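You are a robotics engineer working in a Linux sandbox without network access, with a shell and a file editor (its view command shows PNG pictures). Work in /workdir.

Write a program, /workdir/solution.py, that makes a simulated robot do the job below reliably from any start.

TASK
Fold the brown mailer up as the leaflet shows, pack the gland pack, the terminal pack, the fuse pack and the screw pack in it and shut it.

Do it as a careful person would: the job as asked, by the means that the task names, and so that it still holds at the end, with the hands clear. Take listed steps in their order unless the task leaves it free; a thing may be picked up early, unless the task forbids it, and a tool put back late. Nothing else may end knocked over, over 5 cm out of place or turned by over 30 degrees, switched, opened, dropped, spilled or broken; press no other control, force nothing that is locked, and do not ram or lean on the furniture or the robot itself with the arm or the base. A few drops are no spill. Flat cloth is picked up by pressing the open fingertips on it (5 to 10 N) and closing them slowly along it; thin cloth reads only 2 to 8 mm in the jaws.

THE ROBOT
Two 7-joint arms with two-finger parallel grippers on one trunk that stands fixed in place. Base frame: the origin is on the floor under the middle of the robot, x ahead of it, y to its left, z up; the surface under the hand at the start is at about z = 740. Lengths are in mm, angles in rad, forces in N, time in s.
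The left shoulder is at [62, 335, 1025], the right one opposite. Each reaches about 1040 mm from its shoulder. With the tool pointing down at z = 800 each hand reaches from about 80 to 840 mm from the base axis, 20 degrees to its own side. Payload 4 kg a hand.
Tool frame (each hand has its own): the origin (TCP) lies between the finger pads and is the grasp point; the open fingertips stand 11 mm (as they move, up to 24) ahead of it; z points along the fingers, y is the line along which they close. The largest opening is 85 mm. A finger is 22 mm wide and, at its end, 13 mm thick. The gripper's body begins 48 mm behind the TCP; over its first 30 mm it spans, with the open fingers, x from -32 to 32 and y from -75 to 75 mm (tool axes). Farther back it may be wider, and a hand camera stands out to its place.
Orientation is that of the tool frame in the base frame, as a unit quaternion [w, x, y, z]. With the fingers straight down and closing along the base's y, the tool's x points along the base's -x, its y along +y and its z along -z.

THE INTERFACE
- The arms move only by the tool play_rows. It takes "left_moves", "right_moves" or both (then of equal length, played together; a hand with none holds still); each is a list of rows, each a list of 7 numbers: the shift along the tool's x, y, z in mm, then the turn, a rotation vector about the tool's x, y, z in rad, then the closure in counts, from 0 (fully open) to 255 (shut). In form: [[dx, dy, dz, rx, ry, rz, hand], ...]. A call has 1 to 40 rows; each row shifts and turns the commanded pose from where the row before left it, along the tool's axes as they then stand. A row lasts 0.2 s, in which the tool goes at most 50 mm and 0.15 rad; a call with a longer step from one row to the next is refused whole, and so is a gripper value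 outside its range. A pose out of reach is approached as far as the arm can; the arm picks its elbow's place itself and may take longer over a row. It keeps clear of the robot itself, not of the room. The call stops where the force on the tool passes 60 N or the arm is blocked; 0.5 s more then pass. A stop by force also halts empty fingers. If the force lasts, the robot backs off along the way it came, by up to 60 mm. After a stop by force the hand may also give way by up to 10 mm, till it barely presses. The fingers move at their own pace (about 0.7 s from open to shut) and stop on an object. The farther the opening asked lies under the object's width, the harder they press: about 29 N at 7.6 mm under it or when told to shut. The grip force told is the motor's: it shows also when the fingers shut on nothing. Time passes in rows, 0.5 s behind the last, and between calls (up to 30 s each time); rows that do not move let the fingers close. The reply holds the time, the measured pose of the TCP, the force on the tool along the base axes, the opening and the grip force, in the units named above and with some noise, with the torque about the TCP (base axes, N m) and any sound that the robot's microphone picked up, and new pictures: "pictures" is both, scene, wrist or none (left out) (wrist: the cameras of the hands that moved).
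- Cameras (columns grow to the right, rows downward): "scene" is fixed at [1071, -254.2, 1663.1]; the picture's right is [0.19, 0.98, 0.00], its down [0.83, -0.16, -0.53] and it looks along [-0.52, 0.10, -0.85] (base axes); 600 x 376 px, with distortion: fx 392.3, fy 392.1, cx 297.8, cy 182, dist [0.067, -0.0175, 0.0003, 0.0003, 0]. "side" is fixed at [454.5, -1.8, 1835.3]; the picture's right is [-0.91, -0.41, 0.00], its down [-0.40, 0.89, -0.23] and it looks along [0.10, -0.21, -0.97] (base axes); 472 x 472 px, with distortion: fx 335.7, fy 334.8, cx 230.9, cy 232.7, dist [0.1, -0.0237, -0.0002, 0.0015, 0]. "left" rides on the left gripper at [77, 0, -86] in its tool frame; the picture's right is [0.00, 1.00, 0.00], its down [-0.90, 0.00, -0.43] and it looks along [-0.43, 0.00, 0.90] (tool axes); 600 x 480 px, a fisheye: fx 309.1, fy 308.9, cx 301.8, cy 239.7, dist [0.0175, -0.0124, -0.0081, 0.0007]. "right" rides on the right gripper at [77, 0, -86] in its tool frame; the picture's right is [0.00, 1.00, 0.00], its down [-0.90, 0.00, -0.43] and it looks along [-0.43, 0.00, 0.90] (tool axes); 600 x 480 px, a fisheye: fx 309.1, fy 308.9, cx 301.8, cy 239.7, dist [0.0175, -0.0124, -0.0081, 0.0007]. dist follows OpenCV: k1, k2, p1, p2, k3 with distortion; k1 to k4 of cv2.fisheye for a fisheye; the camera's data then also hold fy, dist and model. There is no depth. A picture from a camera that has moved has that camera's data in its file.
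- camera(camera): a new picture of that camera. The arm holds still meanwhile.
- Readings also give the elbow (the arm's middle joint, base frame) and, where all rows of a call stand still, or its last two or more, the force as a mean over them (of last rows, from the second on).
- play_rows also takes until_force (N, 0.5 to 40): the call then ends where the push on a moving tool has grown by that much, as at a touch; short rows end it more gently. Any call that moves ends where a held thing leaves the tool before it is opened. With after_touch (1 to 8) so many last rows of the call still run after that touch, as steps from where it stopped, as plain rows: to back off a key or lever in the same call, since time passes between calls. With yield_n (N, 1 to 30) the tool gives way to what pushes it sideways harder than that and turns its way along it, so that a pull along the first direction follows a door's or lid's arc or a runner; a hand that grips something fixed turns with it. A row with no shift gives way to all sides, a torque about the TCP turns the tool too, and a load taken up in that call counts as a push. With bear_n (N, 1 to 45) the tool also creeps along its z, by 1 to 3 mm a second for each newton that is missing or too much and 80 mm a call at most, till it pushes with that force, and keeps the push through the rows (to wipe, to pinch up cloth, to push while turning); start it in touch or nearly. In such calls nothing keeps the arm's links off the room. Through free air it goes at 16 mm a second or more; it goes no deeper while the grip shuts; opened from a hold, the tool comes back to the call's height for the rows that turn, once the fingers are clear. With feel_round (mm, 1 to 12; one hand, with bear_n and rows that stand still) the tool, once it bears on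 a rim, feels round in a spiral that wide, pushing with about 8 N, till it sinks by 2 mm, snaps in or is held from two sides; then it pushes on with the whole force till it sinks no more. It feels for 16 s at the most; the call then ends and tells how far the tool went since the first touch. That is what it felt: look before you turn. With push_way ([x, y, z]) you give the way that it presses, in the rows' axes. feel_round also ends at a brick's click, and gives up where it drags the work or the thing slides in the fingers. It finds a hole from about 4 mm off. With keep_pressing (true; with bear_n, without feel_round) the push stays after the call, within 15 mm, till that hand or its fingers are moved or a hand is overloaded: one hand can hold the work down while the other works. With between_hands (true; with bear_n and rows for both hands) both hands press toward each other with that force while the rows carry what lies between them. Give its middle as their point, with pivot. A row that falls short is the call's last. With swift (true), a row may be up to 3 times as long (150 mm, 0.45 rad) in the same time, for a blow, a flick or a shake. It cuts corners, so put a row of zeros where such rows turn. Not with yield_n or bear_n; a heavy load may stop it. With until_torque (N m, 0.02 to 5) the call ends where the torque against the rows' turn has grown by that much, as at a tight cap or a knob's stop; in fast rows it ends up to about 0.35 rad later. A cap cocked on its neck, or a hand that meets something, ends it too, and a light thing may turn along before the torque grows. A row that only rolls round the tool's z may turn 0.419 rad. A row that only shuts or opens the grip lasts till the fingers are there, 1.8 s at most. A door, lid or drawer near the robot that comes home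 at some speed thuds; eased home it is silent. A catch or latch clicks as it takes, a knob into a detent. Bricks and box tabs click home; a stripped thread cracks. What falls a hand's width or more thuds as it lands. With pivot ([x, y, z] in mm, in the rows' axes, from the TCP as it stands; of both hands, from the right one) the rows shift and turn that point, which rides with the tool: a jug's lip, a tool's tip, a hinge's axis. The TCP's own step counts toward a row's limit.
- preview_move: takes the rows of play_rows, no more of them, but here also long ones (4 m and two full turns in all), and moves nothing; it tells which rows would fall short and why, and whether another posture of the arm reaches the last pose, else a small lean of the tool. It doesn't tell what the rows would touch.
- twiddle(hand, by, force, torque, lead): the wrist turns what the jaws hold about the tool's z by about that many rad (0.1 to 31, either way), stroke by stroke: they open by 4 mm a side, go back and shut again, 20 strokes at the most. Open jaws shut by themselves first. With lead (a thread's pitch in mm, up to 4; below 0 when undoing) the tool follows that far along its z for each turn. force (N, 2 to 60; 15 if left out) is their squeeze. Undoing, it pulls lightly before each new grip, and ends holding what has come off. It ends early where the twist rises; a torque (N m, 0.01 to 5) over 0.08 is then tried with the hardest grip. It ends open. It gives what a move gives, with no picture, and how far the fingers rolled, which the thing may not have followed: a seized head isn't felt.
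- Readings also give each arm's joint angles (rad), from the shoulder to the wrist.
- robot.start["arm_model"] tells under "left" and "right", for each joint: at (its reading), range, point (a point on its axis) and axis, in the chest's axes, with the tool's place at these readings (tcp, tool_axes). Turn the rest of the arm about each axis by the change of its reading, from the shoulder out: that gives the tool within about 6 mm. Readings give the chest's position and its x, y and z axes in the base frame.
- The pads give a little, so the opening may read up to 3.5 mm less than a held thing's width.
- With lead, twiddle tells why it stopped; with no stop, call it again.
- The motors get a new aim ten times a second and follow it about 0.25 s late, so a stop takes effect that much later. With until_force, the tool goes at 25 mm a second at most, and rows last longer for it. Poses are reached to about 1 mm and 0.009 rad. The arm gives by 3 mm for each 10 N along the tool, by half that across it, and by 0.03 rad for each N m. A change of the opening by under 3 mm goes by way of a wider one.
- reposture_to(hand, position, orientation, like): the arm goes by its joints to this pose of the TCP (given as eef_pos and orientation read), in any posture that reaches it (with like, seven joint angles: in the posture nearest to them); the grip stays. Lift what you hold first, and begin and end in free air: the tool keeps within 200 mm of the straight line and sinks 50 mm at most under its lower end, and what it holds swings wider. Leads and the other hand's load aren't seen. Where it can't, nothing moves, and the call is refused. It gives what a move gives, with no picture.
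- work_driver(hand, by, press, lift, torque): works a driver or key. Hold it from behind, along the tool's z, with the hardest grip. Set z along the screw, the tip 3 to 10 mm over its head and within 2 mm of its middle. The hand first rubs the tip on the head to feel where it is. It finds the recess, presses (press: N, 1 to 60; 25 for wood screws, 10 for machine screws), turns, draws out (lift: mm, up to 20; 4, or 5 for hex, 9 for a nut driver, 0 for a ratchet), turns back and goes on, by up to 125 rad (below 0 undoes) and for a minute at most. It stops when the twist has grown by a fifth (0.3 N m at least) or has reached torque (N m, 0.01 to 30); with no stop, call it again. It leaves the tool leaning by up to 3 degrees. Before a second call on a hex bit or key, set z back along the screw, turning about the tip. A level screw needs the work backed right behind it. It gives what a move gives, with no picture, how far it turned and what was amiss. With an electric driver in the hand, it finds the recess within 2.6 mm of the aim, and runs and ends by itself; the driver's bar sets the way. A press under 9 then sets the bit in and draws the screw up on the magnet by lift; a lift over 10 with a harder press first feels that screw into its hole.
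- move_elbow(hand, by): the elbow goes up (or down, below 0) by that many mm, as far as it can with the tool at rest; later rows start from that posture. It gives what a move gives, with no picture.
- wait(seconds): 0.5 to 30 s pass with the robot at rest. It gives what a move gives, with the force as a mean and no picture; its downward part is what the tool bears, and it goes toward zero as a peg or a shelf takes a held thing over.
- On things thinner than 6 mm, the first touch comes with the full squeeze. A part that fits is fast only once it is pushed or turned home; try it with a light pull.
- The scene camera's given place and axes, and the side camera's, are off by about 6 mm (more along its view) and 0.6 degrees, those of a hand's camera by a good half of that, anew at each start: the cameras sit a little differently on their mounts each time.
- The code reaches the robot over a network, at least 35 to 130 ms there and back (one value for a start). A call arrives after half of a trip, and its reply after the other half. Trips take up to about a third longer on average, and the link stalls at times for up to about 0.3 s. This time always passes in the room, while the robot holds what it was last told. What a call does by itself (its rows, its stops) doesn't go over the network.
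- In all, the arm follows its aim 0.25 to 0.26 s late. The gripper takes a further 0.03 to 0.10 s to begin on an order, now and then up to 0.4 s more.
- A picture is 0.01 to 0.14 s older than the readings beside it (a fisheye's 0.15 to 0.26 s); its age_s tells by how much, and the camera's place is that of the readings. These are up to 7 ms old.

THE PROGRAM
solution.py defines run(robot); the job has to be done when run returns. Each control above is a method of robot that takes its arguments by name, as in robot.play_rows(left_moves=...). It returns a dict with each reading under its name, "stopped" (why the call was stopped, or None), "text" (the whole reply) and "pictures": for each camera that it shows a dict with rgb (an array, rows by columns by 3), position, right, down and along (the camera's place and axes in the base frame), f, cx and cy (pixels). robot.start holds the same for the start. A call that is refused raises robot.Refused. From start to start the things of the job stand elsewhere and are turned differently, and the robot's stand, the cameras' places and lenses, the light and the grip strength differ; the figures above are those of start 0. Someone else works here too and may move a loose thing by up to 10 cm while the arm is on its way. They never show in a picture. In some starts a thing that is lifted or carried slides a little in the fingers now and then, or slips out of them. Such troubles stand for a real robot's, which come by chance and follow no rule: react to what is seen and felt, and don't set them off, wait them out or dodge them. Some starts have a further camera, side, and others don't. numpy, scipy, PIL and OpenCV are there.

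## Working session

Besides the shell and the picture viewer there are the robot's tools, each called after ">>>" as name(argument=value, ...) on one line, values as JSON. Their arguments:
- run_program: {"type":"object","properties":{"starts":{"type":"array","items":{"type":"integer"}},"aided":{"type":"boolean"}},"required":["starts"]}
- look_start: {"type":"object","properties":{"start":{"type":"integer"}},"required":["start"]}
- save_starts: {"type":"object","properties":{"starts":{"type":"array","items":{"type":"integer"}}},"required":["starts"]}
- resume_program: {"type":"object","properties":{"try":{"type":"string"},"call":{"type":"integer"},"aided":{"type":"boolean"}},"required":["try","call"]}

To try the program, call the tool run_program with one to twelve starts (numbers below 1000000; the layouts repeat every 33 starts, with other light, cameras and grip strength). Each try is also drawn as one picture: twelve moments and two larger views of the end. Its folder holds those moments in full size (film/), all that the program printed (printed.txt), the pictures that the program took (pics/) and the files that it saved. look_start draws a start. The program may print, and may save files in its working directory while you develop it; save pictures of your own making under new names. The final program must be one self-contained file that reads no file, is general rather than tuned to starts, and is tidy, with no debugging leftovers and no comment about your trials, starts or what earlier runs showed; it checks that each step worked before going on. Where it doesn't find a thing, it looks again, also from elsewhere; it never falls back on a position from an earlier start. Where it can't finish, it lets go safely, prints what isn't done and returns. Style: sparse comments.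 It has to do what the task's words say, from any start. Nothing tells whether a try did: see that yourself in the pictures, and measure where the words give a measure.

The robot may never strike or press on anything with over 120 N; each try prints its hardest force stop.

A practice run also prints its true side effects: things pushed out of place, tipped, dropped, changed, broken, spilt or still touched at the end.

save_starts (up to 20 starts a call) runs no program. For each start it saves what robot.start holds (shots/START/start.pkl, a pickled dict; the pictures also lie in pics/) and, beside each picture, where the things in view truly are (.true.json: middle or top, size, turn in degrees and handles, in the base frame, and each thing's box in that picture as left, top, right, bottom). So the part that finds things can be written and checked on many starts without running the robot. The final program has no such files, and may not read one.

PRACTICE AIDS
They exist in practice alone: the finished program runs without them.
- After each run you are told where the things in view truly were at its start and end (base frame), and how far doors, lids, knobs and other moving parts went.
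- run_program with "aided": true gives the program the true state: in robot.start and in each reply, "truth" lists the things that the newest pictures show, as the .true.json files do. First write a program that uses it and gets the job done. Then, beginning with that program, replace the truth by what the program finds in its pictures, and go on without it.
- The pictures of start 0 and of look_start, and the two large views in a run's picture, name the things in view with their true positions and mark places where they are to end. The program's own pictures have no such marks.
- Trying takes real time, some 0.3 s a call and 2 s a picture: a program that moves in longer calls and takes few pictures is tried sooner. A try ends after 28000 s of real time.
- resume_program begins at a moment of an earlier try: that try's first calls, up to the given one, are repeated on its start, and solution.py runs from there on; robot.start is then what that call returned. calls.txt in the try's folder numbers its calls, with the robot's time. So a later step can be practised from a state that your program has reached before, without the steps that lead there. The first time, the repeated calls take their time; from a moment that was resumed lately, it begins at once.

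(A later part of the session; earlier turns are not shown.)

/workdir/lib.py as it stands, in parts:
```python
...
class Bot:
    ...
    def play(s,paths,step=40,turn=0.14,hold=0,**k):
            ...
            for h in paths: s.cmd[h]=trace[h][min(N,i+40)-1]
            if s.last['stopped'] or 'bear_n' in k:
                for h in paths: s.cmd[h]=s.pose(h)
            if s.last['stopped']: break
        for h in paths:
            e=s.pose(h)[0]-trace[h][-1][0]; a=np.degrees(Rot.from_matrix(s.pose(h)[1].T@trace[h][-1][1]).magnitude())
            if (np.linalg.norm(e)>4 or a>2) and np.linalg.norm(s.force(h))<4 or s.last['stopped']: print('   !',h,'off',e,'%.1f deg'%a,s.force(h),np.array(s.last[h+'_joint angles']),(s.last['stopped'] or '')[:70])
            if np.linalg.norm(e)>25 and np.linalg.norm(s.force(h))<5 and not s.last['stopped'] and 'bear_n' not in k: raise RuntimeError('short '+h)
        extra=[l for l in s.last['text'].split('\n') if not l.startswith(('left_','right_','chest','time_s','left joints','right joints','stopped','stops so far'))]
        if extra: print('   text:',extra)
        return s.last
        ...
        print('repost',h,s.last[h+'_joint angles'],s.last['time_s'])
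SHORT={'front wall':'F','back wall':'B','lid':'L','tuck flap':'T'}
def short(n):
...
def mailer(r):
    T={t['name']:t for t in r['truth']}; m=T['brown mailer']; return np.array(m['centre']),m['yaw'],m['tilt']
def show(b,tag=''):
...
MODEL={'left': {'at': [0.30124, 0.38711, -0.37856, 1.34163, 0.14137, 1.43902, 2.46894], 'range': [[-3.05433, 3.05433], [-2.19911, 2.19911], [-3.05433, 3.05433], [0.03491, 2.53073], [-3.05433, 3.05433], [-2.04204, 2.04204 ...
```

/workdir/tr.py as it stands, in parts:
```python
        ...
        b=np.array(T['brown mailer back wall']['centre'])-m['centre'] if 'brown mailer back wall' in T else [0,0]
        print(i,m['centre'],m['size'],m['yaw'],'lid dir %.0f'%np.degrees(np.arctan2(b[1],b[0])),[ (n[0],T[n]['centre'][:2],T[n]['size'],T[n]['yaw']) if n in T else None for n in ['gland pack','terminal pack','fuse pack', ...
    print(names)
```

View /workdir/v/a.png

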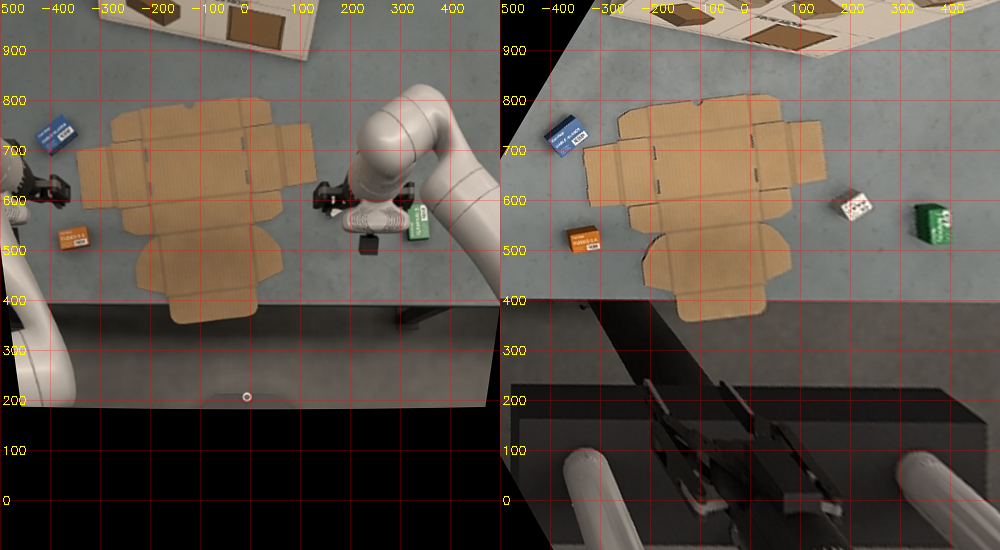

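```bash
cd /workdir; mkdir -p src
cat > src/a_core.py <<'E'
import cv2
import numpy as np
from scipy.spatial.transform import Rotation

HANDS = ("left", "right")
TABLE = 740.0
OPEN, SHUT = 0, 255


class Trouble(Exception):
    pass


def cs(deg):
    return np.cos(np.radians(deg)), np.sin(np.radians(deg))


def wrap(deg, period=360):
    return (deg + period / 2) % period - period / 2


def rot(axis, deg):
    return Rotation.from_rotvec(np.array(axis, float) * np.radians(deg)).as_matrix()


def rz(deg):
    return rot([0, 0, 1], deg)


def tool(az, lean=0, toward=0):
    """Fingers down with the camera at azimuth az, then the body leaned toward an azimuth."""
    c, s = cs(toward)
    return rot([-s, c, 0], lean) @ rz(az) @ np.diag([1.0, -1, -1])


class Arms:
    """Moves the hands through poses in the base frame and keeps track of what they were told."""

    def __init__(self, robot):
        self.robot, self.last = robot, robot.start
        self.model = robot.start.get("arm_model")
        self.aim = {h: self.pose(h) for h in HANDS}
        self.grip = {h: OPEN for h in HANDS}

    def pose(self, hand):
        w, x, y, z = self.last[hand + "_orientation"]
        return np.array(self.last[hand + "_eef_pos"], float), Rotation.from_quat([x, y, z, w]).as_matrix()

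    def force(self, hand):
        return np.array(self.last.get(hand + "_mean force", self.last[hand + "_contact_force"]), float)

    def opening(self, hand):
        return self.last[hand + "_opening"]

    def move(self, paths, step=45, turn=0.145, hold=0, **options):
        """paths: for each hand a list of (position, rotation[, grip]); the hands keep in step."""
        now = {h: self.aim[h] for h in paths}
        rows, aims = {h: [] for h in paths}, {h: [] for h in paths}
        for i in range(max(map(len, paths.values()))):
            legs, count = {}, 1
            for h, path in paths.items():
                p, R, *grip = path[min(i, len(path) - 1)]
                if grip:
                    self.grip[h] = int(grip[0])
                shift, spin = p - now[h][0], Rotation.from_matrix(now[h][1].T @ R).as_rotvec()
                legs[h] = shift, spin
                count = max(count, np.linalg.norm(shift) / step, np.linalg.norm(spin) / turn)
            count = int(np.ceil(count))
            for h, (shift, spin) in legs.items():
                shift, spin = shift / count, spin / count
                for _ in range(count):
                    p, R = now[h]
                    rows[h].append([*map(float, R.T @ shift), *map(float, spin), self.grip[h]])
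                    now[h] = p + shift, R @ Rotation.from_rotvec(spin).as_matrix()
                    aims[h].append(now[h])
        for h in paths:
            rows[h] += [[0.0] * 6 + [self.grip[h]]] * hold
            aims[h] += [now[h]] * hold
        total = len(rows[h])
        for i in range(0, total, 40):
            self.last = self.robot.play_rows(**{h + "_moves": rows[h][i:i + 40] for h in paths}, **options)
            if self.last["stopped"]:
                self.aim = {h: self.pose(h) for h in HANDS}
                raise Trouble(self.last["stopped"])
            for h in paths:
                self.aim[h] = aims[h][min(total, i + 40) - 1]
        for h in paths:
            miss = np.linalg.norm(self.pose(h)[0] - self.aim[h][0])
            if miss > 8 + 0.9 * np.linalg.norm(self.force(h)):
                self.aim[h] = self.pose(h)
                raise Trouble(f"the {h} hand fell short by {miss:.0f} mm")

    def go(self, hand, *path, **options):
        self.move({hand: list(path)}, **options)

    def give(self, hand, force, R):
        """How far the hand yields to a force on it."""
        m = self.model[hand]
        frame, origin, points, axes = np.eye(3), np.zeros(3), [], []
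        turns = np.array(self.last[hand + "_joint angles"]) - m["at"]
        for point, axis, q in zip(np.array(m["point"]), np.array(m["axis"]), turns):
            points.append(frame @ point + origin)
            axes.append(frame @ axis)
            step = Rotation.from_rotvec(axis * q).as_matrix()
            origin, frame = origin + frame @ (point - step @ point), frame @ step
        J = np.cross(axes, frame @ m["tcp"] + origin - points)
        soft = np.array([0.67] * 4 + [2.85] * 3) * 1e-6
        return J.T @ (soft * (J @ force)) + 0.14 * force + 0.24 * R[:, 2] * (R[:, 2] @ force)
E
cat > src/c_fold.py <<'E'


HAND = {1: "left", -1: "right"}
FRONT, BACK, OUT, IN = -90, 90, 0, 180
TIP, OPEN_TIP = 24.0, 11.0


class Folder:
    """Works on the mailer in its own frame: u along its length, v toward the lid, z up from the table.
    Side +1 is the left hand's; places and azimuths are written for it and mirrored for side -1."""

    def __init__(self, arms):
        self.arms = arms
        self.centre, self.yaw = np.array([510.0, 0, TABLE]), 90.0

    def pose(self, side, point, az=FRONT, lean=0, toward=OUT, of=(0, 0, TIP), push=None):
        """The pose that has the tool's point `of` at `point` while it pushes with a force."""
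        Q, mirror = rz(self.yaw), np.array([side, 1.0, 1])
        if side < 0:
            az, toward = 180 - az, 180 - toward
        R = Q @ tool(az, lean, toward)
        p = self.centre + Q @ (mirror * point) - R @ (np.array([1.0, side, 1]) * of)
        if push is not None:
            p = p + self.arms.give(HAND[side], Q @ (mirror * push), R)
        return p, R

    def felt(self, side):
        return np.array([side, 1.0, 1]) * (rz(self.yaw).T @ self.arms.force(HAND[side]))

    def where(self, side, of=(0, 0, TIP)):
        p, R = self.arms.pose(HAND[side])
        return np.array([side, 1.0, 1]) * (rz(self.yaw).T @ (p + R @ (np.array([1.0, side, 1]) * of) - self.centre))

    def go(self, side, *path, **options):
        self.arms.move({HAND[side]: list(path)}, **options)

    def press(self, side, u, v, force, **how):
        self.go(side, self.pose(side, (u, v, 8), **how))
        self.go(side, self.pose(side, (u, v, 3), push=(0, 0, -force), **how), step=8, hold=2)

    def unpress(self, side, u, v, height, **how):
        self.go(side, self.pose(side, (u, v, 5), **how), self.pose(side, (u, v, height), **how))

    def front_wall(self, top):
        s, toe = 1, (-11, 0, TIP)
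        hold = dict(lean=28, of=(0, 6.3, TIP))

        def edge(a, u, drop, force=0, lean=0):
            c, n = cs(a)
            return self.pose(s, (u, -64 - 63.2 * c - 1.5 * n, 1.5 + 63.2 * n - 1.5 * c - drop), lean=lean, of=toe,
                             push=(0, force * c, force * (0.25 * c - n) * (a > 0)))

        def face(a, u, lean):
            c, n = cs(a)
            return self.pose(s, (u, -64 - 52 * c - 1.5 * n, 1.5 + 52 * n - 1.5 * c), lean=lean, of=toe)

        self.arms.move({HAND[-s]: [self.pose(-s, (30, 30, 40), **hold) + (SHUT,)],
                        HAND[s]: [self.pose(s, (-25, -135, 40), of=toe) + (SHUT,)]})
        self.press(-s, 30, 30, 38, **hold); self.show("hold")
        self.go(s, self.pose(s, (-25, -132, 6), of=toe), self.pose(s, (-25, -131, -1), of=toe), step=20)
        self.go(s, edge(0, -25, 1.5, 15), step=4); self.show("push")
        self.go(s, *[edge(a, -25, 1.5, 15) for a in (3, 6, 9, 12, 15)]); self.show("lift1")
        self.go(s, edge(12, -25, 1.5, 2), self.pose(s, (-25, -131, 12), of=toe), self.pose(s, (-25, -131, -1), of=toe), step=20); self.show("rel")
        self.go(s, edge(0, -25, 1.5, 12), step=4); self.show("push")
        self.go(s, *[edge(a, -25, d, f) for a, d, f in ((9, 7, 13), (15, 8, 13), (21, 8, 13), (28, 8, 11), (36, 9, 8), (45, 10, 5), (55, 11, 4))]); self.show("lift2")
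        self.go(s, edge(62, 10, 12, 3, 4), edge(70, 45, 12, 3, 8), edge(80, 72, 12, 3, 12), *[face(a, 72, 12) for a in range(90, top + 1, 10)], hold=2); self.show("top")
        self.go(s, *[face(a, 72, 12) for a in range(top - 15, 60, -15)], self.pose(s, (72, -110, 90), lean=12, of=toe)); self.show("away")
        self.unpress(-s, 30, 30, 110, **hold); self.show("free")

    def hold_flap(self, side):
        how = dict(az=OUT, lean=20, of=(11, 0, OPEN_TIP))
        self.go(side, self.pose(side, (212, 0, 100), **how) + (OPEN,))
        self.press(side, 212, 0, 35, **how)

    def free_flap(self, side):
        self.unpress(side, 212, 0, 100, az=OUT, lean=20, of=(11, 0, OPEN_TIP))

    def back_wall(self, top):
        s, toe, u = 1, (11, 0, TIP), -45

        def edge(a, force):
            c, n = cs(a)
            return self.pose(s, (u, 64 + 244.5 * c + 1.5 * n, 244.5 * n - 16), of=toe, push=(0, -force * c, -force * n))

        def face(a):
            c, n = cs(a)
            return self.pose(s, (u, 64 + 215 * c + 1.5 * n, 1.5 + 215 * n - 1.5 * c), of=toe)

        self.hold_flap(-s); self.show("hold")
        self.go(s, self.pose(s, (60, 0, 110), of=toe), self.pose(s, (u, 314, 60), of=toe))
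        self.go(s, self.pose(s, (u, 314, -16), of=toe), step=25); self.show("down")
        self.go(s, edge(0, 6), step=4); self.show("push")
        self.go(s, *[edge(a, 6) for a in range(3, 16, 3)]); self.show("15")
        self.go(s, *[edge(a, 6 if a < 35 else 3) for a in range(20, 46, 5)]); self.show("45")
        self.go(s, *[edge(a, 0) for a in range(50, 81, 6)], face(90)); self.show("90")
        self.go(s, *[face(a) for a in range(96, top + 1, 6)], hold=2); self.show("top")
        self.go(s, *[face(a) for a in range(top - 10, 89, -10)], edge(80, 0), edge(70, 0)); self.show("away")
E
cat > src/z_dev.py <<'E'


import time
np.set_printoptions(suppress=True, precision=1, linewidth=220)
SHORT = {'front wall': 'F', 'back wall': 'B', 'lid': 'L', 'tuck flap': 'T'}
def short(n):
    n = n[13:]
    return SHORT.get(n) or n[0] + ''.join(w[0].upper() for w in n.split()[1:])
def angles(r): return {short(t['name']): t['now'] for t in r.get('truth', []) if 'now' in t}
def truth(r, name='brown mailer'):
    for t in r.get('truth', []):
        if t['name'] == name: return t
def show(f, tag):
    r = f.arms.last; m = truth(r)
    ex = [l[:90] for l in r['text'].split('\n') if not l.startswith(('left', 'right', 'chest', 'time_s', 'stops so', 'pictures'))]
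    print(tag, 't%.0f' % r['time_s'], ' '.join('%s=%.0f' % kv for kv in sorted(angles(r).items()) if abs(kv[1]) > 0.9), '|',
          m and '%d,%d,%d y%d t%d' % (*m['centre'], m['yaw'], m['tilt']), '| L', f.where(1), f.felt(1), 'R', f.where(-1), f.felt(-1), *ex)
Folder.show = show
def locate(f):
    m = truth(f.arms.last); f.centre = np.array([*m['centre'][:2], TABLE]); f.yaw = m['yaw']
def mark(f, name):
    a = f.arms
    print('@', name, a.last['time_s'], dict(aim={h: (a.aim[h][0].round(3).tolist(), Rotation.from_matrix(a.aim[h][1]).as_rotvec().round(6).tolist()) for h in HANDS}, grip=a.grip, centre=f.centre.tolist(), yaw=f.yaw), file=open('marks.txt', 'a'))
def run(robot):
    arms = Arms(robot); f = Folder(arms); arms.model = arms.model or MODEL
    names = [n for n, _ in STAGES]; first = 0
    if RESUME:
        first = names.index(RESUME['stage']); arms.grip = RESUME['grip']; f.centre = np.array(RESUME['centre']); f.yaw = RESUME['yaw']
        arms.aim = {h: (np.array(p), Rotation.from_rotvec(r).as_matrix()) for h, (p, r) in RESUME['aim'].items()}
    try:
        for n, fn in STAGES[first:]:
            mark(f, n); print('--', n)
            if n == STOP: break
            fn(f)
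        else: mark(f, 'end')
    except Trouble as e:
        print('TROUBLE', e); f.show('at'); print(arms.last['left_joint angles'], arms.last['right_joint angles'])
E
grep '^MODEL' lib.py > src/y_model.txt
cat > mk.py <<'E'
import sys,glob,ast
a=sys.argv[1:]; stop=None
if a and a[-1].startswith('stop='): stop=a.pop()[5:]
res=None
if a:
    d=glob.glob('runs/%03d_*'%int(a[0]))[0]; stage=a[1]; want=a[2] if len(a)>2 else stage
    mf=glob.glob(d+'/**/marks.txt',recursive=True)[0]
    l=[x for x in open(mf) if x.startswith('@ '+want+' ')][-1].split(' ',3)
    res=ast.literal_eval(l[3].replace('np.float64','')); res['stage']=stage
    calls=[x.split() for x in open(d+'/calls.txt')]
    print('try',d[5:],'call',[c[0] for c in calls if abs(float(c[1])-float(l[2]))<0.06])
src=''.join(open(f).read() for f in sorted(glob.glob('src/*.py')))+open('src/y_model.txt').read()+open('e1.py').read()+f'\nRESUME={res!r}\nSTOP={stop!r}\n'
compile(src,'solution.py','exec'); open('solution.py','w').write(src)
E
cat > e1.py <<'E'
def ready(f):
    a=f.arms
    for k in range(1):
        paths={}
        for h in HANDS:
            p,R=a.aim[h]; sg=np.sign(a.last[h+'_joint angles'][6])
            paths[h]=[(p,R@rz(-sg*90)),(p,R@rz(-sg*180))]
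        a.move(paths,turn=0.41)
        print(a.last['left_joint angles'],a.last['right_joint angles'])
def drag(f):
    a=f.arms; locate(f); how=dict(of=(0,0,OPEN_TIP))
    f.go(1,f.pose(1,(0,0,60),**how)); f.press(1,0,0,10,**how); f.show('pressed')
    c0=f.centre.copy()
    for x,y,yaw in ((c0[0],60,f.yaw),(510,60,f.yaw),(510,0,f.yaw),(510,0,85),(510,0,90)):
        f.centre=np.array([x,y,TABLE]); f.yaw=yaw
        f.go(1,f.pose(1,(0,0,3),push=(0,0,-10),**how),step=20,turn=0.05); f.show('drag')
    f.unpress(1,0,0,60,**how); f.go(1,f.pose(1,(60,-135,70),**how)); f.show('up'); locate(f)
STAGES=[('ready',ready),('drag',drag),('front',lambda f:f.front_wall(150)),('back',lambda f:(locate(f),f.back_wall(150)))]
E
python3 mk.py
```

```text
(no output)
```

>>> run_program(starts=[13], aided=true)

```text
start 13: the program ran to its end; ended at 5 s after 2 calls; force stops 0; side effects: none; picture: runs/017_start13/film.png
truly, at the start (base frame, mm): brown mailer middle [675.0, 100.0, 741.0], turned 97.0 degrees; gland pack middle [732.0, 377.0, 751.0], turned -51.0 degrees; brown mailer inside top [671.0, 100.0, 743.0], turned 97.0 degrees; terminal pack middle [564.0, -339.0, 750.0], turned 5.0 degrees; fuse pack middle [528.0, 341.0, 749.0], turned -80.0 degrees; screw pack middle [600.0, -181.0, 749.0], turned -57.0 degrees; brown mailer right inner wall middle [650.0, 303.0, 741.0], turned to 0.0 degrees (shut 90.0, open 0.0); brown mailer right back ear middle [566.0, 216.0, 741.0], turned to 0.0 degrees (shut 90.0, open 0.0); brown mailer left lid wing middle [501.0, -38.0, 741.0], turned to 0.0 degrees (shut 90.0, open 0.0); brown mailer right wall top middle [654.0, 269.0, 741.0], turned to 0.0 degrees (shut 90.0, open 0.0); brown mailer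 right lid wing middle [471.0, 191.0, 741.0], turned to 0.0 degrees (shut 90.0, open 0.0); brown mailer left back ear middle [598.0, -39.0, 741.0], turned to 0.0 degrees (shut 90.0, open 0.0); brown mailer right outer wall middle [658.0, 234.0, 741.0], turned to 0.0 degrees (shut 90.0, open 0.0); brown mailer left inner wall middle [701.0, -102.0, 741.0], turned to 0.0 degrees (shut 90.0, open 0.0); brown mailer left wall top middle [697.0, -68.0, 741.0], turned to 0.0 degrees (shut 90.0, open 0.0); brown mailer left outer wall middle [692.0, -34.0, 741.0], turned to 0.0 degrees (shut 90.0, open 0.0)
truly, at the end (base frame, mm): brown mailer middle [675.0, 100.0, 741.0], turned 97.0 degrees; gland pack middle [732.0, 377.0, 751.0], turned -51.0 degrees; brown mailer inside top [671.0, 100.0, 743.0], turned 97.0 degrees; terminal pack middle [564.0, -339.0, 750.0], turned 5.0 degrees; fuse pack middle [528.0, 341.0, 749.0], turned -80.0 degrees; screw pack middle [600.0, -181.0, 749.0], turned -57.0 degrees; brown mailer right inner wall middle [650.0, 303.0, 741.0], turned to 0.0 degrees (shut 90.0, open 0.0); brown mailer right wall top middle [654.0, 269.0, 741.0], turned to 0.0 degrees (shut 90.0, open 0.0); brown mailer right front ear middle [753.0, 240.0, 741.0], turned to -0.0 degrees (shut 90.0, open 0.0); brown mailer right outer wall middle [658.0, 234.0, 741.0], turned to 0.0 degrees (shut 90.0, open 0.0); brown mailer left lid wing middle [501.0, -38.0, 741.0], turned to 0.0 degrees (shut 90.0, open 0.0); brown mailer left back ear middle [598.0, -39.0, 741.0], turned to 0.0 degrees (shut 90.0, open 0.0); brown mailer left inner wall middle [701.0, -102.0, 741.0], turned to 0.0 degrees (shut 90.0, open 0.0); brown mailer right back ear middle [566.0, 216.0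, 741.0], turned to 0.0 degrees (shut 90.0, open 0.0); brown mailer left wall top middle [697.0, -68.0, 741.0], turned to 0.0 degrees (shut 90.0, open 0.0); brown mailer left outer wall middle [692.0, -34.0, 741.0], turned to 0.0 degrees (shut 90.0, open 0.0)
truly, parts that move: brown mailer right inner wall turns from 90 (shut) to 0 (open) degrees: 0 at the start, 0 to 0 on the way, 0 at the end; brown mailer right back ear turns from 90 (shut) to 0 (open) degrees: 0 at the start, 0 to 0 on the way, 0 at the end; brown mailer left lid wing turns from 90 (shut) to 0 (open) degrees: 0 at the start, 0 to 0 on the way, 0 at the end; brown mailer right wall top turns from 90 (shut) to 0 (open) degrees: 0 at the start, 0 to 0 on the way, 0 at the end; brown mailer right lid wing turns from 90 (shut) to 0 (open) degrees: 0 at the start, 0 to 0 on the way, 0 at the end; brown mailer left back ear turns from 90 (shut) to 0 (open) degrees: 0 at the start, 0 to 0 on the way, 0 at the end; brown mailer right outer wall turns from 90 (shut) to 0 (open) degrees: 0 at the start, 0 to 0 on the way, 0 at the end; brown mailer left inner wall turns from 90 (shut) to 0 (open) degrees: 0 at the start, 0 to 0 on the way, 0 at the end
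-- ready
[-0.272, 0.422, -0.367, 1.435, 0.154, 1.311, -1.669] [-0.244, 1.197, -2.012, 1.356, 1.26, 2.049, 3.058]
-- drag
TROUBLE the left hand fell short by 404 mm
at t5  | 675,100,741 y97 t0 | L [ 378.9 -140.4   44.5] [-0.4  0.5 -0.7] R [250.4 193.3 262.2] [-0.1 -0.3 -0.4]
[-0.241, 1.384, -0.211, 0.15, 0.208, 1.611, -1.482] [-0.244, 1.196, -2.011, 1.356, 1.258, 2.049, 3.058]
```

```bash
cd /workdir; python3 - <<'E'
s=open('src/a_core.py').read()
old=s[s.index("        for h in paths:\n            miss"):s.index("    def go(self, hand")]
new='''            for h in paths:
                (p, R), (want_p, want_R), load = self.pose(h), self.aim[h], np.linalg.norm(self.force(h))
                miss, twist = np.linalg.norm(p - want_p), np.degrees(Rotation.from_matrix(R.T @ want_R).magnitude())
                if miss > 8 + 0.9 * load or twist > 4 + 0.3 * load:
                    self.aim.update({h: self.pose(h) for h in paths})
                    raise Trouble(f"the {h} hand fell short by {miss:.0f} mm and {twist:.0f} degrees")

'''
open('src/a_core.py','w').write(s.replace(old,new))
s=open('e1.py').read()
s=s.replace("sg=np.sign(a.last[h+'_joint angles'][6])","sg=np.sign(a.last[h+'_joint angles'][6])*(1 if h=='left' else -1)")
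open('e1.py','w').write(s)
E
python3 mk.py
```

```text
(no output)
```

>>> run_program(starts=[13], aided=true)

```text
start 13: the program ran to its end; ended at 12 s after 7 calls; force stops 0; side effects: kit box is still touched; picture: runs/018_start13/film.png
truly, at the start (base frame, mm): brown mailer middle [675.0, 100.0, 741.0], turned 97.0 degrees; gland pack middle [732.0, 377.0, 751.0], turned -51.0 degrees; brown mailer inside top [671.0, 100.0, 743.0], turned 97.0 degrees; terminal pack middle [564.0, -339.0, 750.0], turned 5.0 degrees; fuse pack middle [528.0, 341.0, 749.0], turned -80.0 degrees; screw pack middle [600.0, -181.0, 749.0], turned -57.0 degrees; brown mailer right inner wall middle [650.0, 303.0, 741.0], turned to 0.0 degrees (shut 90.0, open 0.0); brown mailer right back ear middle [566.0, 216.0, 741.0], turned to 0.0 degrees (shut 90.0, open 0.0); brown mailer left lid wing middle [501.0, -38.0, 741.0], turned to 0.0 degrees (shut 90.0, open 0.0); brown mailer right wall top middle [654.0, 269.0, 741.0], turned to 0.0 degrees (shut 90.0, open 0.0); brown mailer right lid wing middle [471.0, 191.0, 741.0], turned to 0.0 degrees (shut 90.0, open 0.0); brown mailer left back ear middle [598.0, -39.0, 741.0], turned to 0.0 degrees (shut 90.0, open 0.0); brown mailer right outer wall middle [658.0, 234.0, 741.0], turned to 0.0 degrees (shut 90.0, open 0.0); brown mailer left inner wall middle [701.0, -102.0, 741.0], turned to 0.0 degrees (shut 90.0, open 0.0); brown mailer left wall top middle [697.0, -68.0, 741.0], turned to 0.0 degrees (shut 90.0, open 0.0); brown mailer left outer wall middle [692.0, -34.0, 741.0], turned to 0.0 degrees (shut 90.0, open 0.0)
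truly, at the end (base frame, mm): brown mailer middle [553.0, 49.0, 741.0], turned 98.0 degrees; gland pack middle [732.0, 377.0, 751.0], turned -51.0 degrees; brown mailer inside top [549.0, 48.0, 743.0], turned 98.0 degrees; terminal pack middle [564.0, -339.0, 750.0], turned 5.0 degrees; fuse pack middle [528.0, 341.0, 749.0], turned -80.0 degrees; screw pack middle [584.0, -209.0, 749.0], turned -9.0 degrees; brown mailer back wall middle [458.0, 36.0, 742.0], turned to 0.2 degrees (shut 90.0, open 0.0); brown mailer left back ear middle [476.0, -91.0, 742.0], turned to 0.2 degrees (shut 90.0, open 0.0); brown mailer left outer wall middle [570.0, -85.0, 742.0], turned to 0.0 degrees (shut 90.0, open 0.0); brown mailer front wall middle [647.0, 61.0, 742.0], turned to 0.2 degrees (shut 90.0, open 0.0); brown mailer right back ear middle [442.0, 164.0, 742.0], turned to 0.5 degrees (shut 90.0, open 0.0); brown mailer right outer wall middle [535.0, 182.0, 742.0], turned to 0.1 degrees (shut 90.0, open 0.0); brown mailer lid middle [365.0, 24.0, 741.0], turned to -0.4 degrees (shut 90.0, open 0.0); brown mailer left wall top middle [575.0, -120.0, 742.0], turned to 0.2 degrees (shut 90.0, open 0.0); brown mailer right wall top middle [530.0, 217.0, 742.0], turned to 0.1 degrees (shut 90.0, open 0.0); brown mailer left front ear middle [663.0, -67.0, 742.0], turned to 0.0 degrees (shut 90.0, open 0.0)
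truly, parts that move: brown mailer right inner wall turns from 90 (shut) to 0 (open) degrees: 0 at the start, 0 to 0 on the way, 0 at the end; brown mailer right back ear turns from 90 (shut) to 0 (open) degrees: 0 at the start, 0 to 0.5 on the way, 0.5 at the end; brown mailer left lid wing turns from 90 (shut) to 0 (open) degrees: 0 at the start, 0 to 0.3 on the way, 0.3 at the end; brown mailer right wall top turns from 90 (shut) to 0 (open) degrees: 0 at the start, -0.1 to 0.1 on the way, 0.1 at the end; brown mailer right lid wing turns from 90 (shut) to 0 (open) degrees: 0 at the start, 0 to 0 on the way, 0 at the end; brown mailer left back ear turns from 90 (shut) to 0 (open) degrees: 0 at the start, 0 to 0.2 on the way, 0.2 at the end; brown mailer right outer wall turns from 90 (shut) to 0 (open) degrees: 0 at the start, 0 to 0.2 on the way, 0.1 at the end; brown mailer left inner wall turns from 90 (shut) to 0 (open) degrees: 0 at the start, 0 to 0 on the way, 0 at the end
-- ready
[-0.73, 0.862, -1.536, 1.421, 0.869, 1.642, -0.7] [0.998, 0.632, 1.215, 1.401, -0.592, 1.503, 0.185]
-- drag
pressed t8  | 675,100,741 y97 t0 | L [  2.7   0.2 -10.5] [ 1.9  1.4 10.5] R [251.6 192.5 262.8] [-0.   0.  -0.2]
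drag t9  | 676,74,741 y97 t0 | L [  4.6  -1.  -10.6] [ 3.  -1.1  9.8] R [211.9 187.5 262.7] [0.2 0.1 0.1]
drag t11  | 554,69,741 y97 t0 | L [ -0.3  -2.6 -11. ] [-0.4 -4.1 10. ] R [232.1  23.6 262.6] [-0.2 -0.4 -0.2]
TROUBLE stopped in row 3 (left hand): the held thing left the tool; the commanded pose is now the measured one
at t12  | 553,49,741 y98 t0 | L [ 38.3  -5.5 -10. ] [0.7 0.5 0.6] R [172.8  16.3 262.6] [ 0.4  0.  -0.3] stopped in row 3 (left hand): the held thing left the tool; the commanded pose is now the 
[0.03, 1.229, -1.145, 1.492, 1.169, 1.203, -1.494] [0.997, 0.632, 1.213, 1.401, -0.592, 1.503, 0.185]
```

```bash
cd /workdir; cat > e1.py <<'E'
def ready(f): pass
def drag(f):
    a=f.arms
    def trial(tag,u,v,F,grip,step=10,d=(-20,0,0),dy=0,**how):
        locate(f)
        f.go(1,f.pose(1,(u,v,25),**how)+(grip,),hold=3); f.press(1,u,v,F,**how); locate(f)
        c0=f.centre.copy(); y0=f.yaw; p0,R0=a.pose('left'); f.centre=c0+d; f.yaw+=dy
        try: f.go(1,f.pose(1,(u,v,3),push=(0,0,-F),**how),step=step,turn=0.06,hold=2)
        except Trouble as e: print('  ',str(e)[:60])
        p1,R1=a.pose('left'); m=truth(a.last); Fo=a.force('left')
        print(tag,'hand',p1-p0,'%.0f'%np.degrees(Rotation.from_matrix(R1@R0.T).as_rotvec()[2]),'blank',np.array(m['centre'][:2])-c0[:2],m['yaw']-y0,'F',Fo,'mu %.2f'%(np.hypot(*Fo[:2])/Fo[2]),a.last['left_wrist_torque'])
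        f.unpress(1,u,v,25,**how)
    locate(f); f.go(1,f.pose(1,(0,0,60)))
    trial('shut10',0,0,10,SHUT,d=(-30,0,0))
    trial('shut4',0,0,4,SHUT,d=(-30,0,0))
    trial('shut20',0,0,20,SHUT,d=(-30,0,0))
    trial('shut10lean',0,0,10,SHUT,d=(-30,0,0),lean=25,of=(0,6.3,TIP))
    trial('shut10slow',0,0,10,SHUT,d=(0,-30,0),step=3)
    trial('open4',0,0,4,OPEN,d=(-30,0,0),of=(0,0,OPEN_TIP))
    trial('open10slow',0,0,10,OPEN,d=(-30,0,0),step=3,of=(0,0,OPEN_TIP))
    trial('open10turn',0,0,10,OPEN,d=(0,0,0),dy=-15,of=(0,0,OPEN_TIP))
    trial('open10turnOW',135,0,10,OPEN,d=(0,0,0),dy=10,az=OUT,of=(0,0,OPEN_TIP))
STAGES=[('ready',ready),('drag',drag)]
E
ls runs/018_start13; python3 mk.py 18 drag
```

```text
calls.txt
film
film.png
marks.txt
pics
printed.txt
solution.py
try 018_start13 call ['1']
```

>>> resume_program(try="018_start13", call=1, aided=true)

```text
start 13: the program ran to its end; ended at 68 s after 46 calls; force stops 0; side effects: none; picture: runs/019_start13/film.png
truly, at the start (base frame, mm): brown mailer middle [675.0, 100.0, 741.0], turned 97.0 degrees; gland pack middle [732.0, 377.0, 751.0], turned -51.0 degrees; brown mailer inside top [671.0, 100.0, 743.0], turned 97.0 degrees; terminal pack middle [564.0, -339.0, 750.0], turned 5.0 degrees; fuse pack middle [528.0, 341.0, 749.0], turned -80.0 degrees; screw pack middle [600.0, -181.0, 749.0], turned -57.0 degrees; brown mailer right inner wall middle [650.0, 303.0, 741.0], turned to 0.0 degrees (shut 90.0, open 0.0); brown mailer right back ear middle [566.0, 216.0, 741.0], turned to 0.0 degrees (shut 90.0, open 0.0); brown mailer left lid wing middle [501.0, -38.0, 741.0], turned to 0.0 degrees (shut 90.0, open 0.0); brown mailer right wall top middle [654.0, 269.0, 741.0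], turned to 0.0 degrees (shut 90.0, open 0.0); brown mailer right lid wing middle [471.0, 191.0, 741.0], turned to 0.0 degrees (shut 90.0, open 0.0); brown mailer left back ear middle [598.0, -39.0, 741.0], turned to 0.0 degrees (shut 90.0, open 0.0); brown mailer right outer wall middle [658.0, 234.0, 741.0], turned to 0.0 degrees (shut 90.0, open 0.0); brown mailer left inner wall middle [701.0, -102.0, 741.0], turned to 0.0 degrees (shut 90.0, open 0.0); brown mailer left wall top middle [697.0, -68.0, 741.0], turned to 0.0 degrees (shut 90.0, open 0.0); brown mailer left outer wall middle [692.0, -34.0, 741.0], turned to 0.0 degrees (shut 90.0, open 0.0)
truly, at the end (base frame, mm): brown mailer middle [562.0, 80.0, 742.0], turned 103.0 degrees; gland pack middle [732.0, 377.0, 751.0], turned -51.0 degrees; brown mailer inside top [558.0, 80.0, 743.0], turned 103.0 degrees; terminal pack middle [564.0, -339.0, 750.0], turned 5.0 degrees; fuse pack middle [510.0, 345.0, 749.0], turned -103.0 degrees; screw pack middle [600.0, -187.0, 749.0], turned -57.0 degrees; brown mailer right outer wall middle [531.0, 212.0, 742.0], turned to -0.0 degrees (shut 90.0, open 0.0); brown mailer right wall top middle [523.0, 246.0, 742.0], turned to 0.4 degrees (shut 90.0, open 0.0); brown mailer right inner wall middle [515.0, 279.0, 742.0], turned to 0.0 degrees (shut 90.0, open 0.0); brown mailer right back ear middle [440.0, 184.0, 742.0], turned to 0.0 degrees (shut 90.0, open 0.0); brown mailer right front ear middle [624.0, 227.0, 742.0], turned to 0.0 degrees (shut 90.0, open 0.0); brown mailer back wall middle [468.0, 59.0, 742.0], turned to 0.0 degrees (shut 90.0, open 0.0); brown mailer front wall middle [654.0, 102.0, 742.0], turned to 0.1 degrees (shut 90.0, open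 0.0); brown mailer right lid wing middle [349.0, 149.0, 742.0], turned to 0.0 degrees (shut 90.0, open 0.0); brown mailer lid middle [377.0, 37.0, 741.0], turned to -0.1 degrees (shut 90.0, open 0.0); brown mailer left outer wall middle [593.0, -51.0, 742.0], turned to -0.0 degrees (shut 90.0, open 0.0)
truly, parts that move: brown mailer right inner wall turns from 90 (shut) to 0 (open) degrees: 0 at the start, 0 to 0 on the way, 0 at the end; brown mailer right back ear turns from 90 (shut) to 0 (open) degrees: 0 at the start, 0 to 0 on the way, 0 at the end; brown mailer left lid wing turns from 90 (shut) to 0 (open) degrees: 0 at the start, 0 to 0 on the way, 0 at the end; brown mailer right wall top turns from 90 (shut) to 0 (open) degrees: 0 at the start, 0 to 0.4 on the way, 0.4 at the end; brown mailer right lid wing turns from 90 (shut) to 0 (open) degrees: 0 at the start, 0 to 0 on the way, 0 at the end; brown mailer left back ear turns from 90 (shut) to 0 (open) degrees: 0 at the start, 0 to 0 on the way, 0 at the end; brown mailer right outer wall turns from 90 (shut) to 0 (open) degrees: 0 at the start, 0 to 0.2 on the way, -0 at the end; brown mailer left inner wall turns from 90 (shut) to 0 (open) degrees: 0 at the start, 0 to 0 on the way, 0 at the end
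-- drag
shut10 hand [-27.9  -1.4   0.3] 0 blank [-17.  -1.] 0.0 F [2.3 0.1 7.6] mu 0.31 [-0.02, -0.01, 0.03]
shut4 hand [-28.   0.   0.] 0 blank [-12.   0.] 0.0 F [2.2 0.2 5.4] mu 0.42 [0.01, -0.01, -0.03]
shut20 hand [-24.5  -0.6   0.2] 0 blank [-16.  -1.] 0.0 F [ 6.2  0.1 16. ] mu 0.39 [0.0, -0.01, -0.03]
shut10lean hand [-24.2   1.5   0.3] 0 blank [-16.   0.] 0.0 F [ 5.9  0.7 16.2] mu 0.37 [-0.01, -0.16, 0.0]
shut10slow hand [  0.2 -26.5   0.2] 0 blank [  0. -14.] 0.0 F [0.4 3.5 9. ] mu 0.38 [0.06, 0.05, -0.01]
open4 hand [-29.7   0.    0.2] -0 blank [-16.   0.] 0.0 F [ 1.5 -0.4  3.8] mu 0.41 [-0.02, 0.01, -0.01]
open10slow hand [-27.5  -0.8  -0.3] 0 blank [-28.  -2.] 0.0 F [3.5 0.5 8.7] mu 0.41 [0.0, 0.0, -0.03]
open10turn hand [ 1.8 -0.2 -0.1] -14 blank [0. 0.] 0.0 F [ 0.8 -0.4  9.3] mu 0.10 [0.02, 0.0, 0.29]
open10turnOW hand [-20.8  -5.4  -0.5] 10 blank [-2. -1.] 6.0 F [2.9 0.4 7.6] mu 0.38 [0.02, -0.19, -0.06]
TROUBLE stopped in row 2 (left hand): the held thing left the tool; the commanded pose is now the measured one
at t68  | 562,80,742 y103 t0 | L [134.    3.1  -7.2] [-0.   1.6  1.2] R [228.5 122.2 262.8] [1.4 0.1 0. ] stopped in row 2 (left hand): the held thing left the tool; the commanded pose is now the 
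[-0.236, 0.977, -0.827, 1.723, 0.916, 0.874, -2.871] [0.997, 0.63, 1.211, 1.401, -0.59, 1.501, 0.185]
```

```bash
cd /workdir
cat > e1.py <<'E'
def ready(f): pass
def carry(f):
    a=f.arms; locate(f); f.centre+=[4,-5,0]; f.yaw-=1.5
    def both(gu,gv,z,F=0):
        return {HAND[s]: f.pose(s,(158.3+6.3+gu,-s*(65+11+gv),z),push=(-F*.91,s*F*.41,0))+(SHUT,) for s in (1,-1)}
    def run_(ws,**k): a.move({h:[w[h] for w in ws] for h in HANDS},**k)
    f.yaw-=4
    run_([both(10,0,60),both(10,0,8)]); run_([both(10,0,-1)],step=5); f.show('down')
    f.yaw+=7
    run_([both(10,0,-1)],step=8); f.show('turn')
    run_([both(0,0,-1,4)],step=4,hold=3); f.show('squeeze')
    for x,y,yaw in ((f.centre[0],55,f.yaw),(510,55,90),(510,0,90)):
        c0,y0=f.centre.copy(),f.yaw; ws=[]
        for t in np.linspace(0,1,6)[1:]:
            f.centre=c0+t*(np.array([x,y,TABLE])-c0); f.yaw=y0+t*(yaw-y0); ws.append(both(0,0,-1,4))
        run_(ws,step=25,hold=3); f.show('carry')
    run_([both(0,0,-1),both(4,4,-1),both(6,6,50)],step=20); f.show('off')
STAGES=[('ready',ready),('drag',carry),('front',lambda f:f.front_wall(150)),('back',lambda f:(locate(f),f.back_wall(150)))]
E
python3 mk.py 18 drag
```

```text
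try 018_start13 call ['1']
```

>>> resume_program(try="018_start13", call=1, aided=true)

```text
start 13: the program ran to its end; ended at 50 s after 24 calls; force stops 0; side effects: kit box left inner is still touched; picture: runs/020_start13/film.png
truly, at the start (base frame, mm): brown mailer middle [675.0, 100.0, 741.0], turned 97.0 degrees; gland pack middle [732.0, 377.0, 751.0], turned -51.0 degrees; brown mailer inside top [671.0, 100.0, 743.0], turned 97.0 degrees; terminal pack middle [564.0, -339.0, 750.0], turned 5.0 degrees; fuse pack middle [528.0, 341.0, 749.0], turned -80.0 degrees; screw pack middle [600.0, -181.0, 749.0], turned -57.0 degrees; brown mailer right inner wall middle [650.0, 303.0, 741.0], turned to 0.0 degrees (shut 90.0, open 0.0); brown mailer right back ear middle [566.0, 216.0, 741.0], turned to 0.0 degrees (shut 90.0, open 0.0); brown mailer left lid wing middle [501.0, -38.0, 741.0], turned to 0.0 degrees (shut 90.0, open 0.0); brown mailer right wall top middle [654.0, 269.0, 741.0], turned to 0.0 degrees (shut 90.0, open 0.0); brown mailer right lid wing middle [471.0, 191.0, 741.0], turned to 0.0 degrees (shut 90.0, open 0.0); brown mailer left back ear middle [598.0, -39.0, 741.0], turned to 0.0 degrees (shut 90.0, open 0.0); brown mailer right outer wall middle [658.0, 234.0, 741.0], turned to 0.0 degrees (shut 90.0, open 0.0); brown mailer left inner wall middle [701.0, -102.0, 741.0], turned to 0.0 degrees (shut 90.0, open 0.0); brown mailer left wall top middle [697.0, -68.0, 741.0], turned to 0.0 degrees (shut 90.0, open 0.0); brown mailer left outer wall middle [692.0, -34.0, 741.0], turned to 0.0 degrees (shut 90.0, open 0.0)
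truly, at the end (base frame, mm): brown mailer middle [580.0, 29.0, 742.0], turned 104.0 degrees; gland pack middle [732.0, 377.0, 751.0], turned -51.0 degrees; brown mailer inside top [577.0, 28.0, 743.0], turned 104.0 degrees; terminal pack middle [564.0, -339.0, 750.0], turned 5.0 degrees; fuse pack middle [528.0, 341.0, 749.0], turned -80.0 degrees; screw pack middle [572.0, -228.0, 749.0], turned -29.0 degrees; brown mailer left inner wall middle [629.0, -169.0, 741.0], turned to 0.2 degrees (shut 90.0, open 0.0); brown mailer left wall top middle [621.0, -136.0, 741.0], turned to -0.1 degrees (shut 90.0, open 0.0); brown mailer left outer wall middle [613.0, -102.0, 742.0], turned to -0.1 degrees (shut 90.0, open 0.0); brown mailer lid middle [396.0, -17.0, 742.0], turned to 0.1 degrees (shut 90.0, open 0.0); brown mailer tuck flap middle [309.0, -38.0, 742.0], turned to -0.0 degrees (shut 90.0, open 0.0); brown mailer left back ear middle [520.0, -119.0, 742.0], turned to 0.2 degrees (shut 90.0, open 0.0); brown mailer left front ear middle [703.0, -74.0, 742.0], turned to 0.0 degrees (shut 90.0, open 0.0); brown mailer left lid wing middle [423.0, -129.0, 742.0], turned to 0.5 degrees (shut 90.0, open 0.0); brown mailer back wall middle [488.0, 6.0, 742.0], turned to -0.0 degrees (shut 90.0, open 0.0); brown mailer right lid wing middle [368.0, 95.0, 742.0], turned to 0.2 degrees (shut 90.0, open 0.0)
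truly, parts that move: brown mailer right inner wall turns from 90 (shut) to 0 (open) degrees: 0 at the start, 0 to 0 on the way, 0 at the end; brown mailer right back ear turns from 90 (shut) to 0 (open) degrees: 0 at the start, 0 to 0.1 on the way, 0.1 at the end; brown mailer left lid wing turns from 90 (shut) to 0 (open) degrees: 0 at the start, -0.1 to 0.5 on the way, 0.5 at the end; brown mailer right wall top turns from 90 (shut) to 0 (open) degrees: 0 at the start, 0 to 0.5 on the way, 0.5 at the end; brown mailer right lid wing turns from 90 (shut) to 0 (open) degrees: 0 at the start, 0 to 0.2 on the way, 0.2 at the end; brown mailer left back ear turns from 90 (shut) to 0 (open) degrees: 0 at the start, 0 to 0.2 on the way, 0.2 at the end; brown mailer right outer wall turns from 90 (shut) to 0 (open) degrees: 0 at the start, 0 to 0 on the way, 0 at the end; brown mailer left inner wall turns from 90 (shut) to 0 (open) degrees: 0 at the start, 0 to 0.2 on the way, 0.2 at the end
-- drag
down t7  | 675,100,742 y97 t0 | L [174.3 -76.1   2.6] [-0.7  0.4  4.6] R [175.   76.3  -0.2] [ 0.5 -1.   2.2]
turn t8  | 669,102,742 y100 t0 | L [173.8 -76.2   2.3] [-1.2 -1.   3.5] R [174.5  77.2  -0.2] [-0.8  2.3  3. ]
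squeeze t10  | 669,101,742 y100 t0 | L [165.8 -76.4   2.6] [4.3 0.2 7. ] R [168.   75.2   2.1] [5.7 2.6 7.3]
carry t12  | 668,77,741 y100 t0 | L [163.4 -75.5   2.6] [ 1.9 -0.7  6. ] R [161.4  75.   -0.2] [ 0.2 -0.2  0.7]
carry t15  | 582,71,741 y104 t0 | L [160.7 -76.    2.8] [-1. -2.  6.] R [162.4  74.2   2.6] [-0.3 -3.2  8.4]
carry t18  | 581,29,742 y104 t0 | L [164.6 -75.1   2.5] [ 3.2 -0.4  7.8] R [160.   76.2   2.5] [-3.2 -0.5  9.4]
off t19  | 581,29,742 y104 t0 | L [170.4 -81.5  49.8] [ 0.3 -0.4 -0.3] R [171.   82.7  49.8] [-0.2  0.4  0.4]
-- front
hold t24  | 582,30,742 y104 t0 | L [ -23.2 -144.9   41.6] [0.2 0.2 0.1] R [35.1 27.4  3.6] [ 3.6  4.1 46.2]
push t27  | 582,30,742 y104 t0 | L [ -25.3 -132.9    2.7] [ 1.1 -4.1  5.5] R [35.1 27.4  3.6] [ 3.8  3.9 47.1]
lift1 t29  | 582,30,742 y104 t0 | L [ -26.5 -127.3   12.3] [ 0.2  1.  -0.2] R [35.  27.4  3.6] [ 4.2  4.2 47. ]
rel t30  | 582,30,742 y104 t0 | L [ -24.7 -141.1    2.8] [0.4 1.5 5.5] R [35.  27.3  3.6] [ 4.2  4.8 46.1]
push t31  | 582,30,742 y104 t0 | L [ -25.8 -135.1    2.7] [ 0.8 -5.4  9.1] R [35.  27.4  3.6] [ 3.5  4.5 46.4]
lift2 t34  | 582,30,742 y104 t0 | L [ -24.6 -111.    38.9] [-0.2  0.8 -1.2] R [35.  27.3  3.6] [ 3.7  4.3 47.4]
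top t36  | 582,30,742 y104 t0 | L [ 72.8 -29.9  28.1] [ 0.  -0.  -0.3] R [35.  27.3  3.6] [ 3.1  4.1 47.1]
away t38  | 582,30,742 y104 t0 | L [  72.5 -119.9   90.5] [-0.4  0.3 -0.6] R [35.  27.3  3.6] [ 3.2  3.4 46.2]
free t40  | 580,29,742 y104 t0 | L [  73.  -121.3   89.8] [ 0.2  0.2 -0.7] R [ 33.8  31.1 107.1] [ 0.1 -1.1 -0.3]
-- back
hold t46  | 580,29,742 y104 t0 | L [ 30.5 -60.   90.5] [ 0.1 -0.  -0.1] R [197.    0.5  -6.6] [-0.6  3.3 31.4]
TROUBLE the left hand fell short by 113 mm and 0 degrees
at t50  | 580,29,742 y104 t0 | L [ -9.3 219.3  77.8] [-0.6  0.  -0.2] R [197.    0.5  -6.5] [-0.9  3.3 32.4]
[0.602, 0.67, -0.403, 1.684, 0.33, 0.85, -1.391] [0.522, 1.178, 0.941, 1.281, -1.223, 1.391, -0.749]
```

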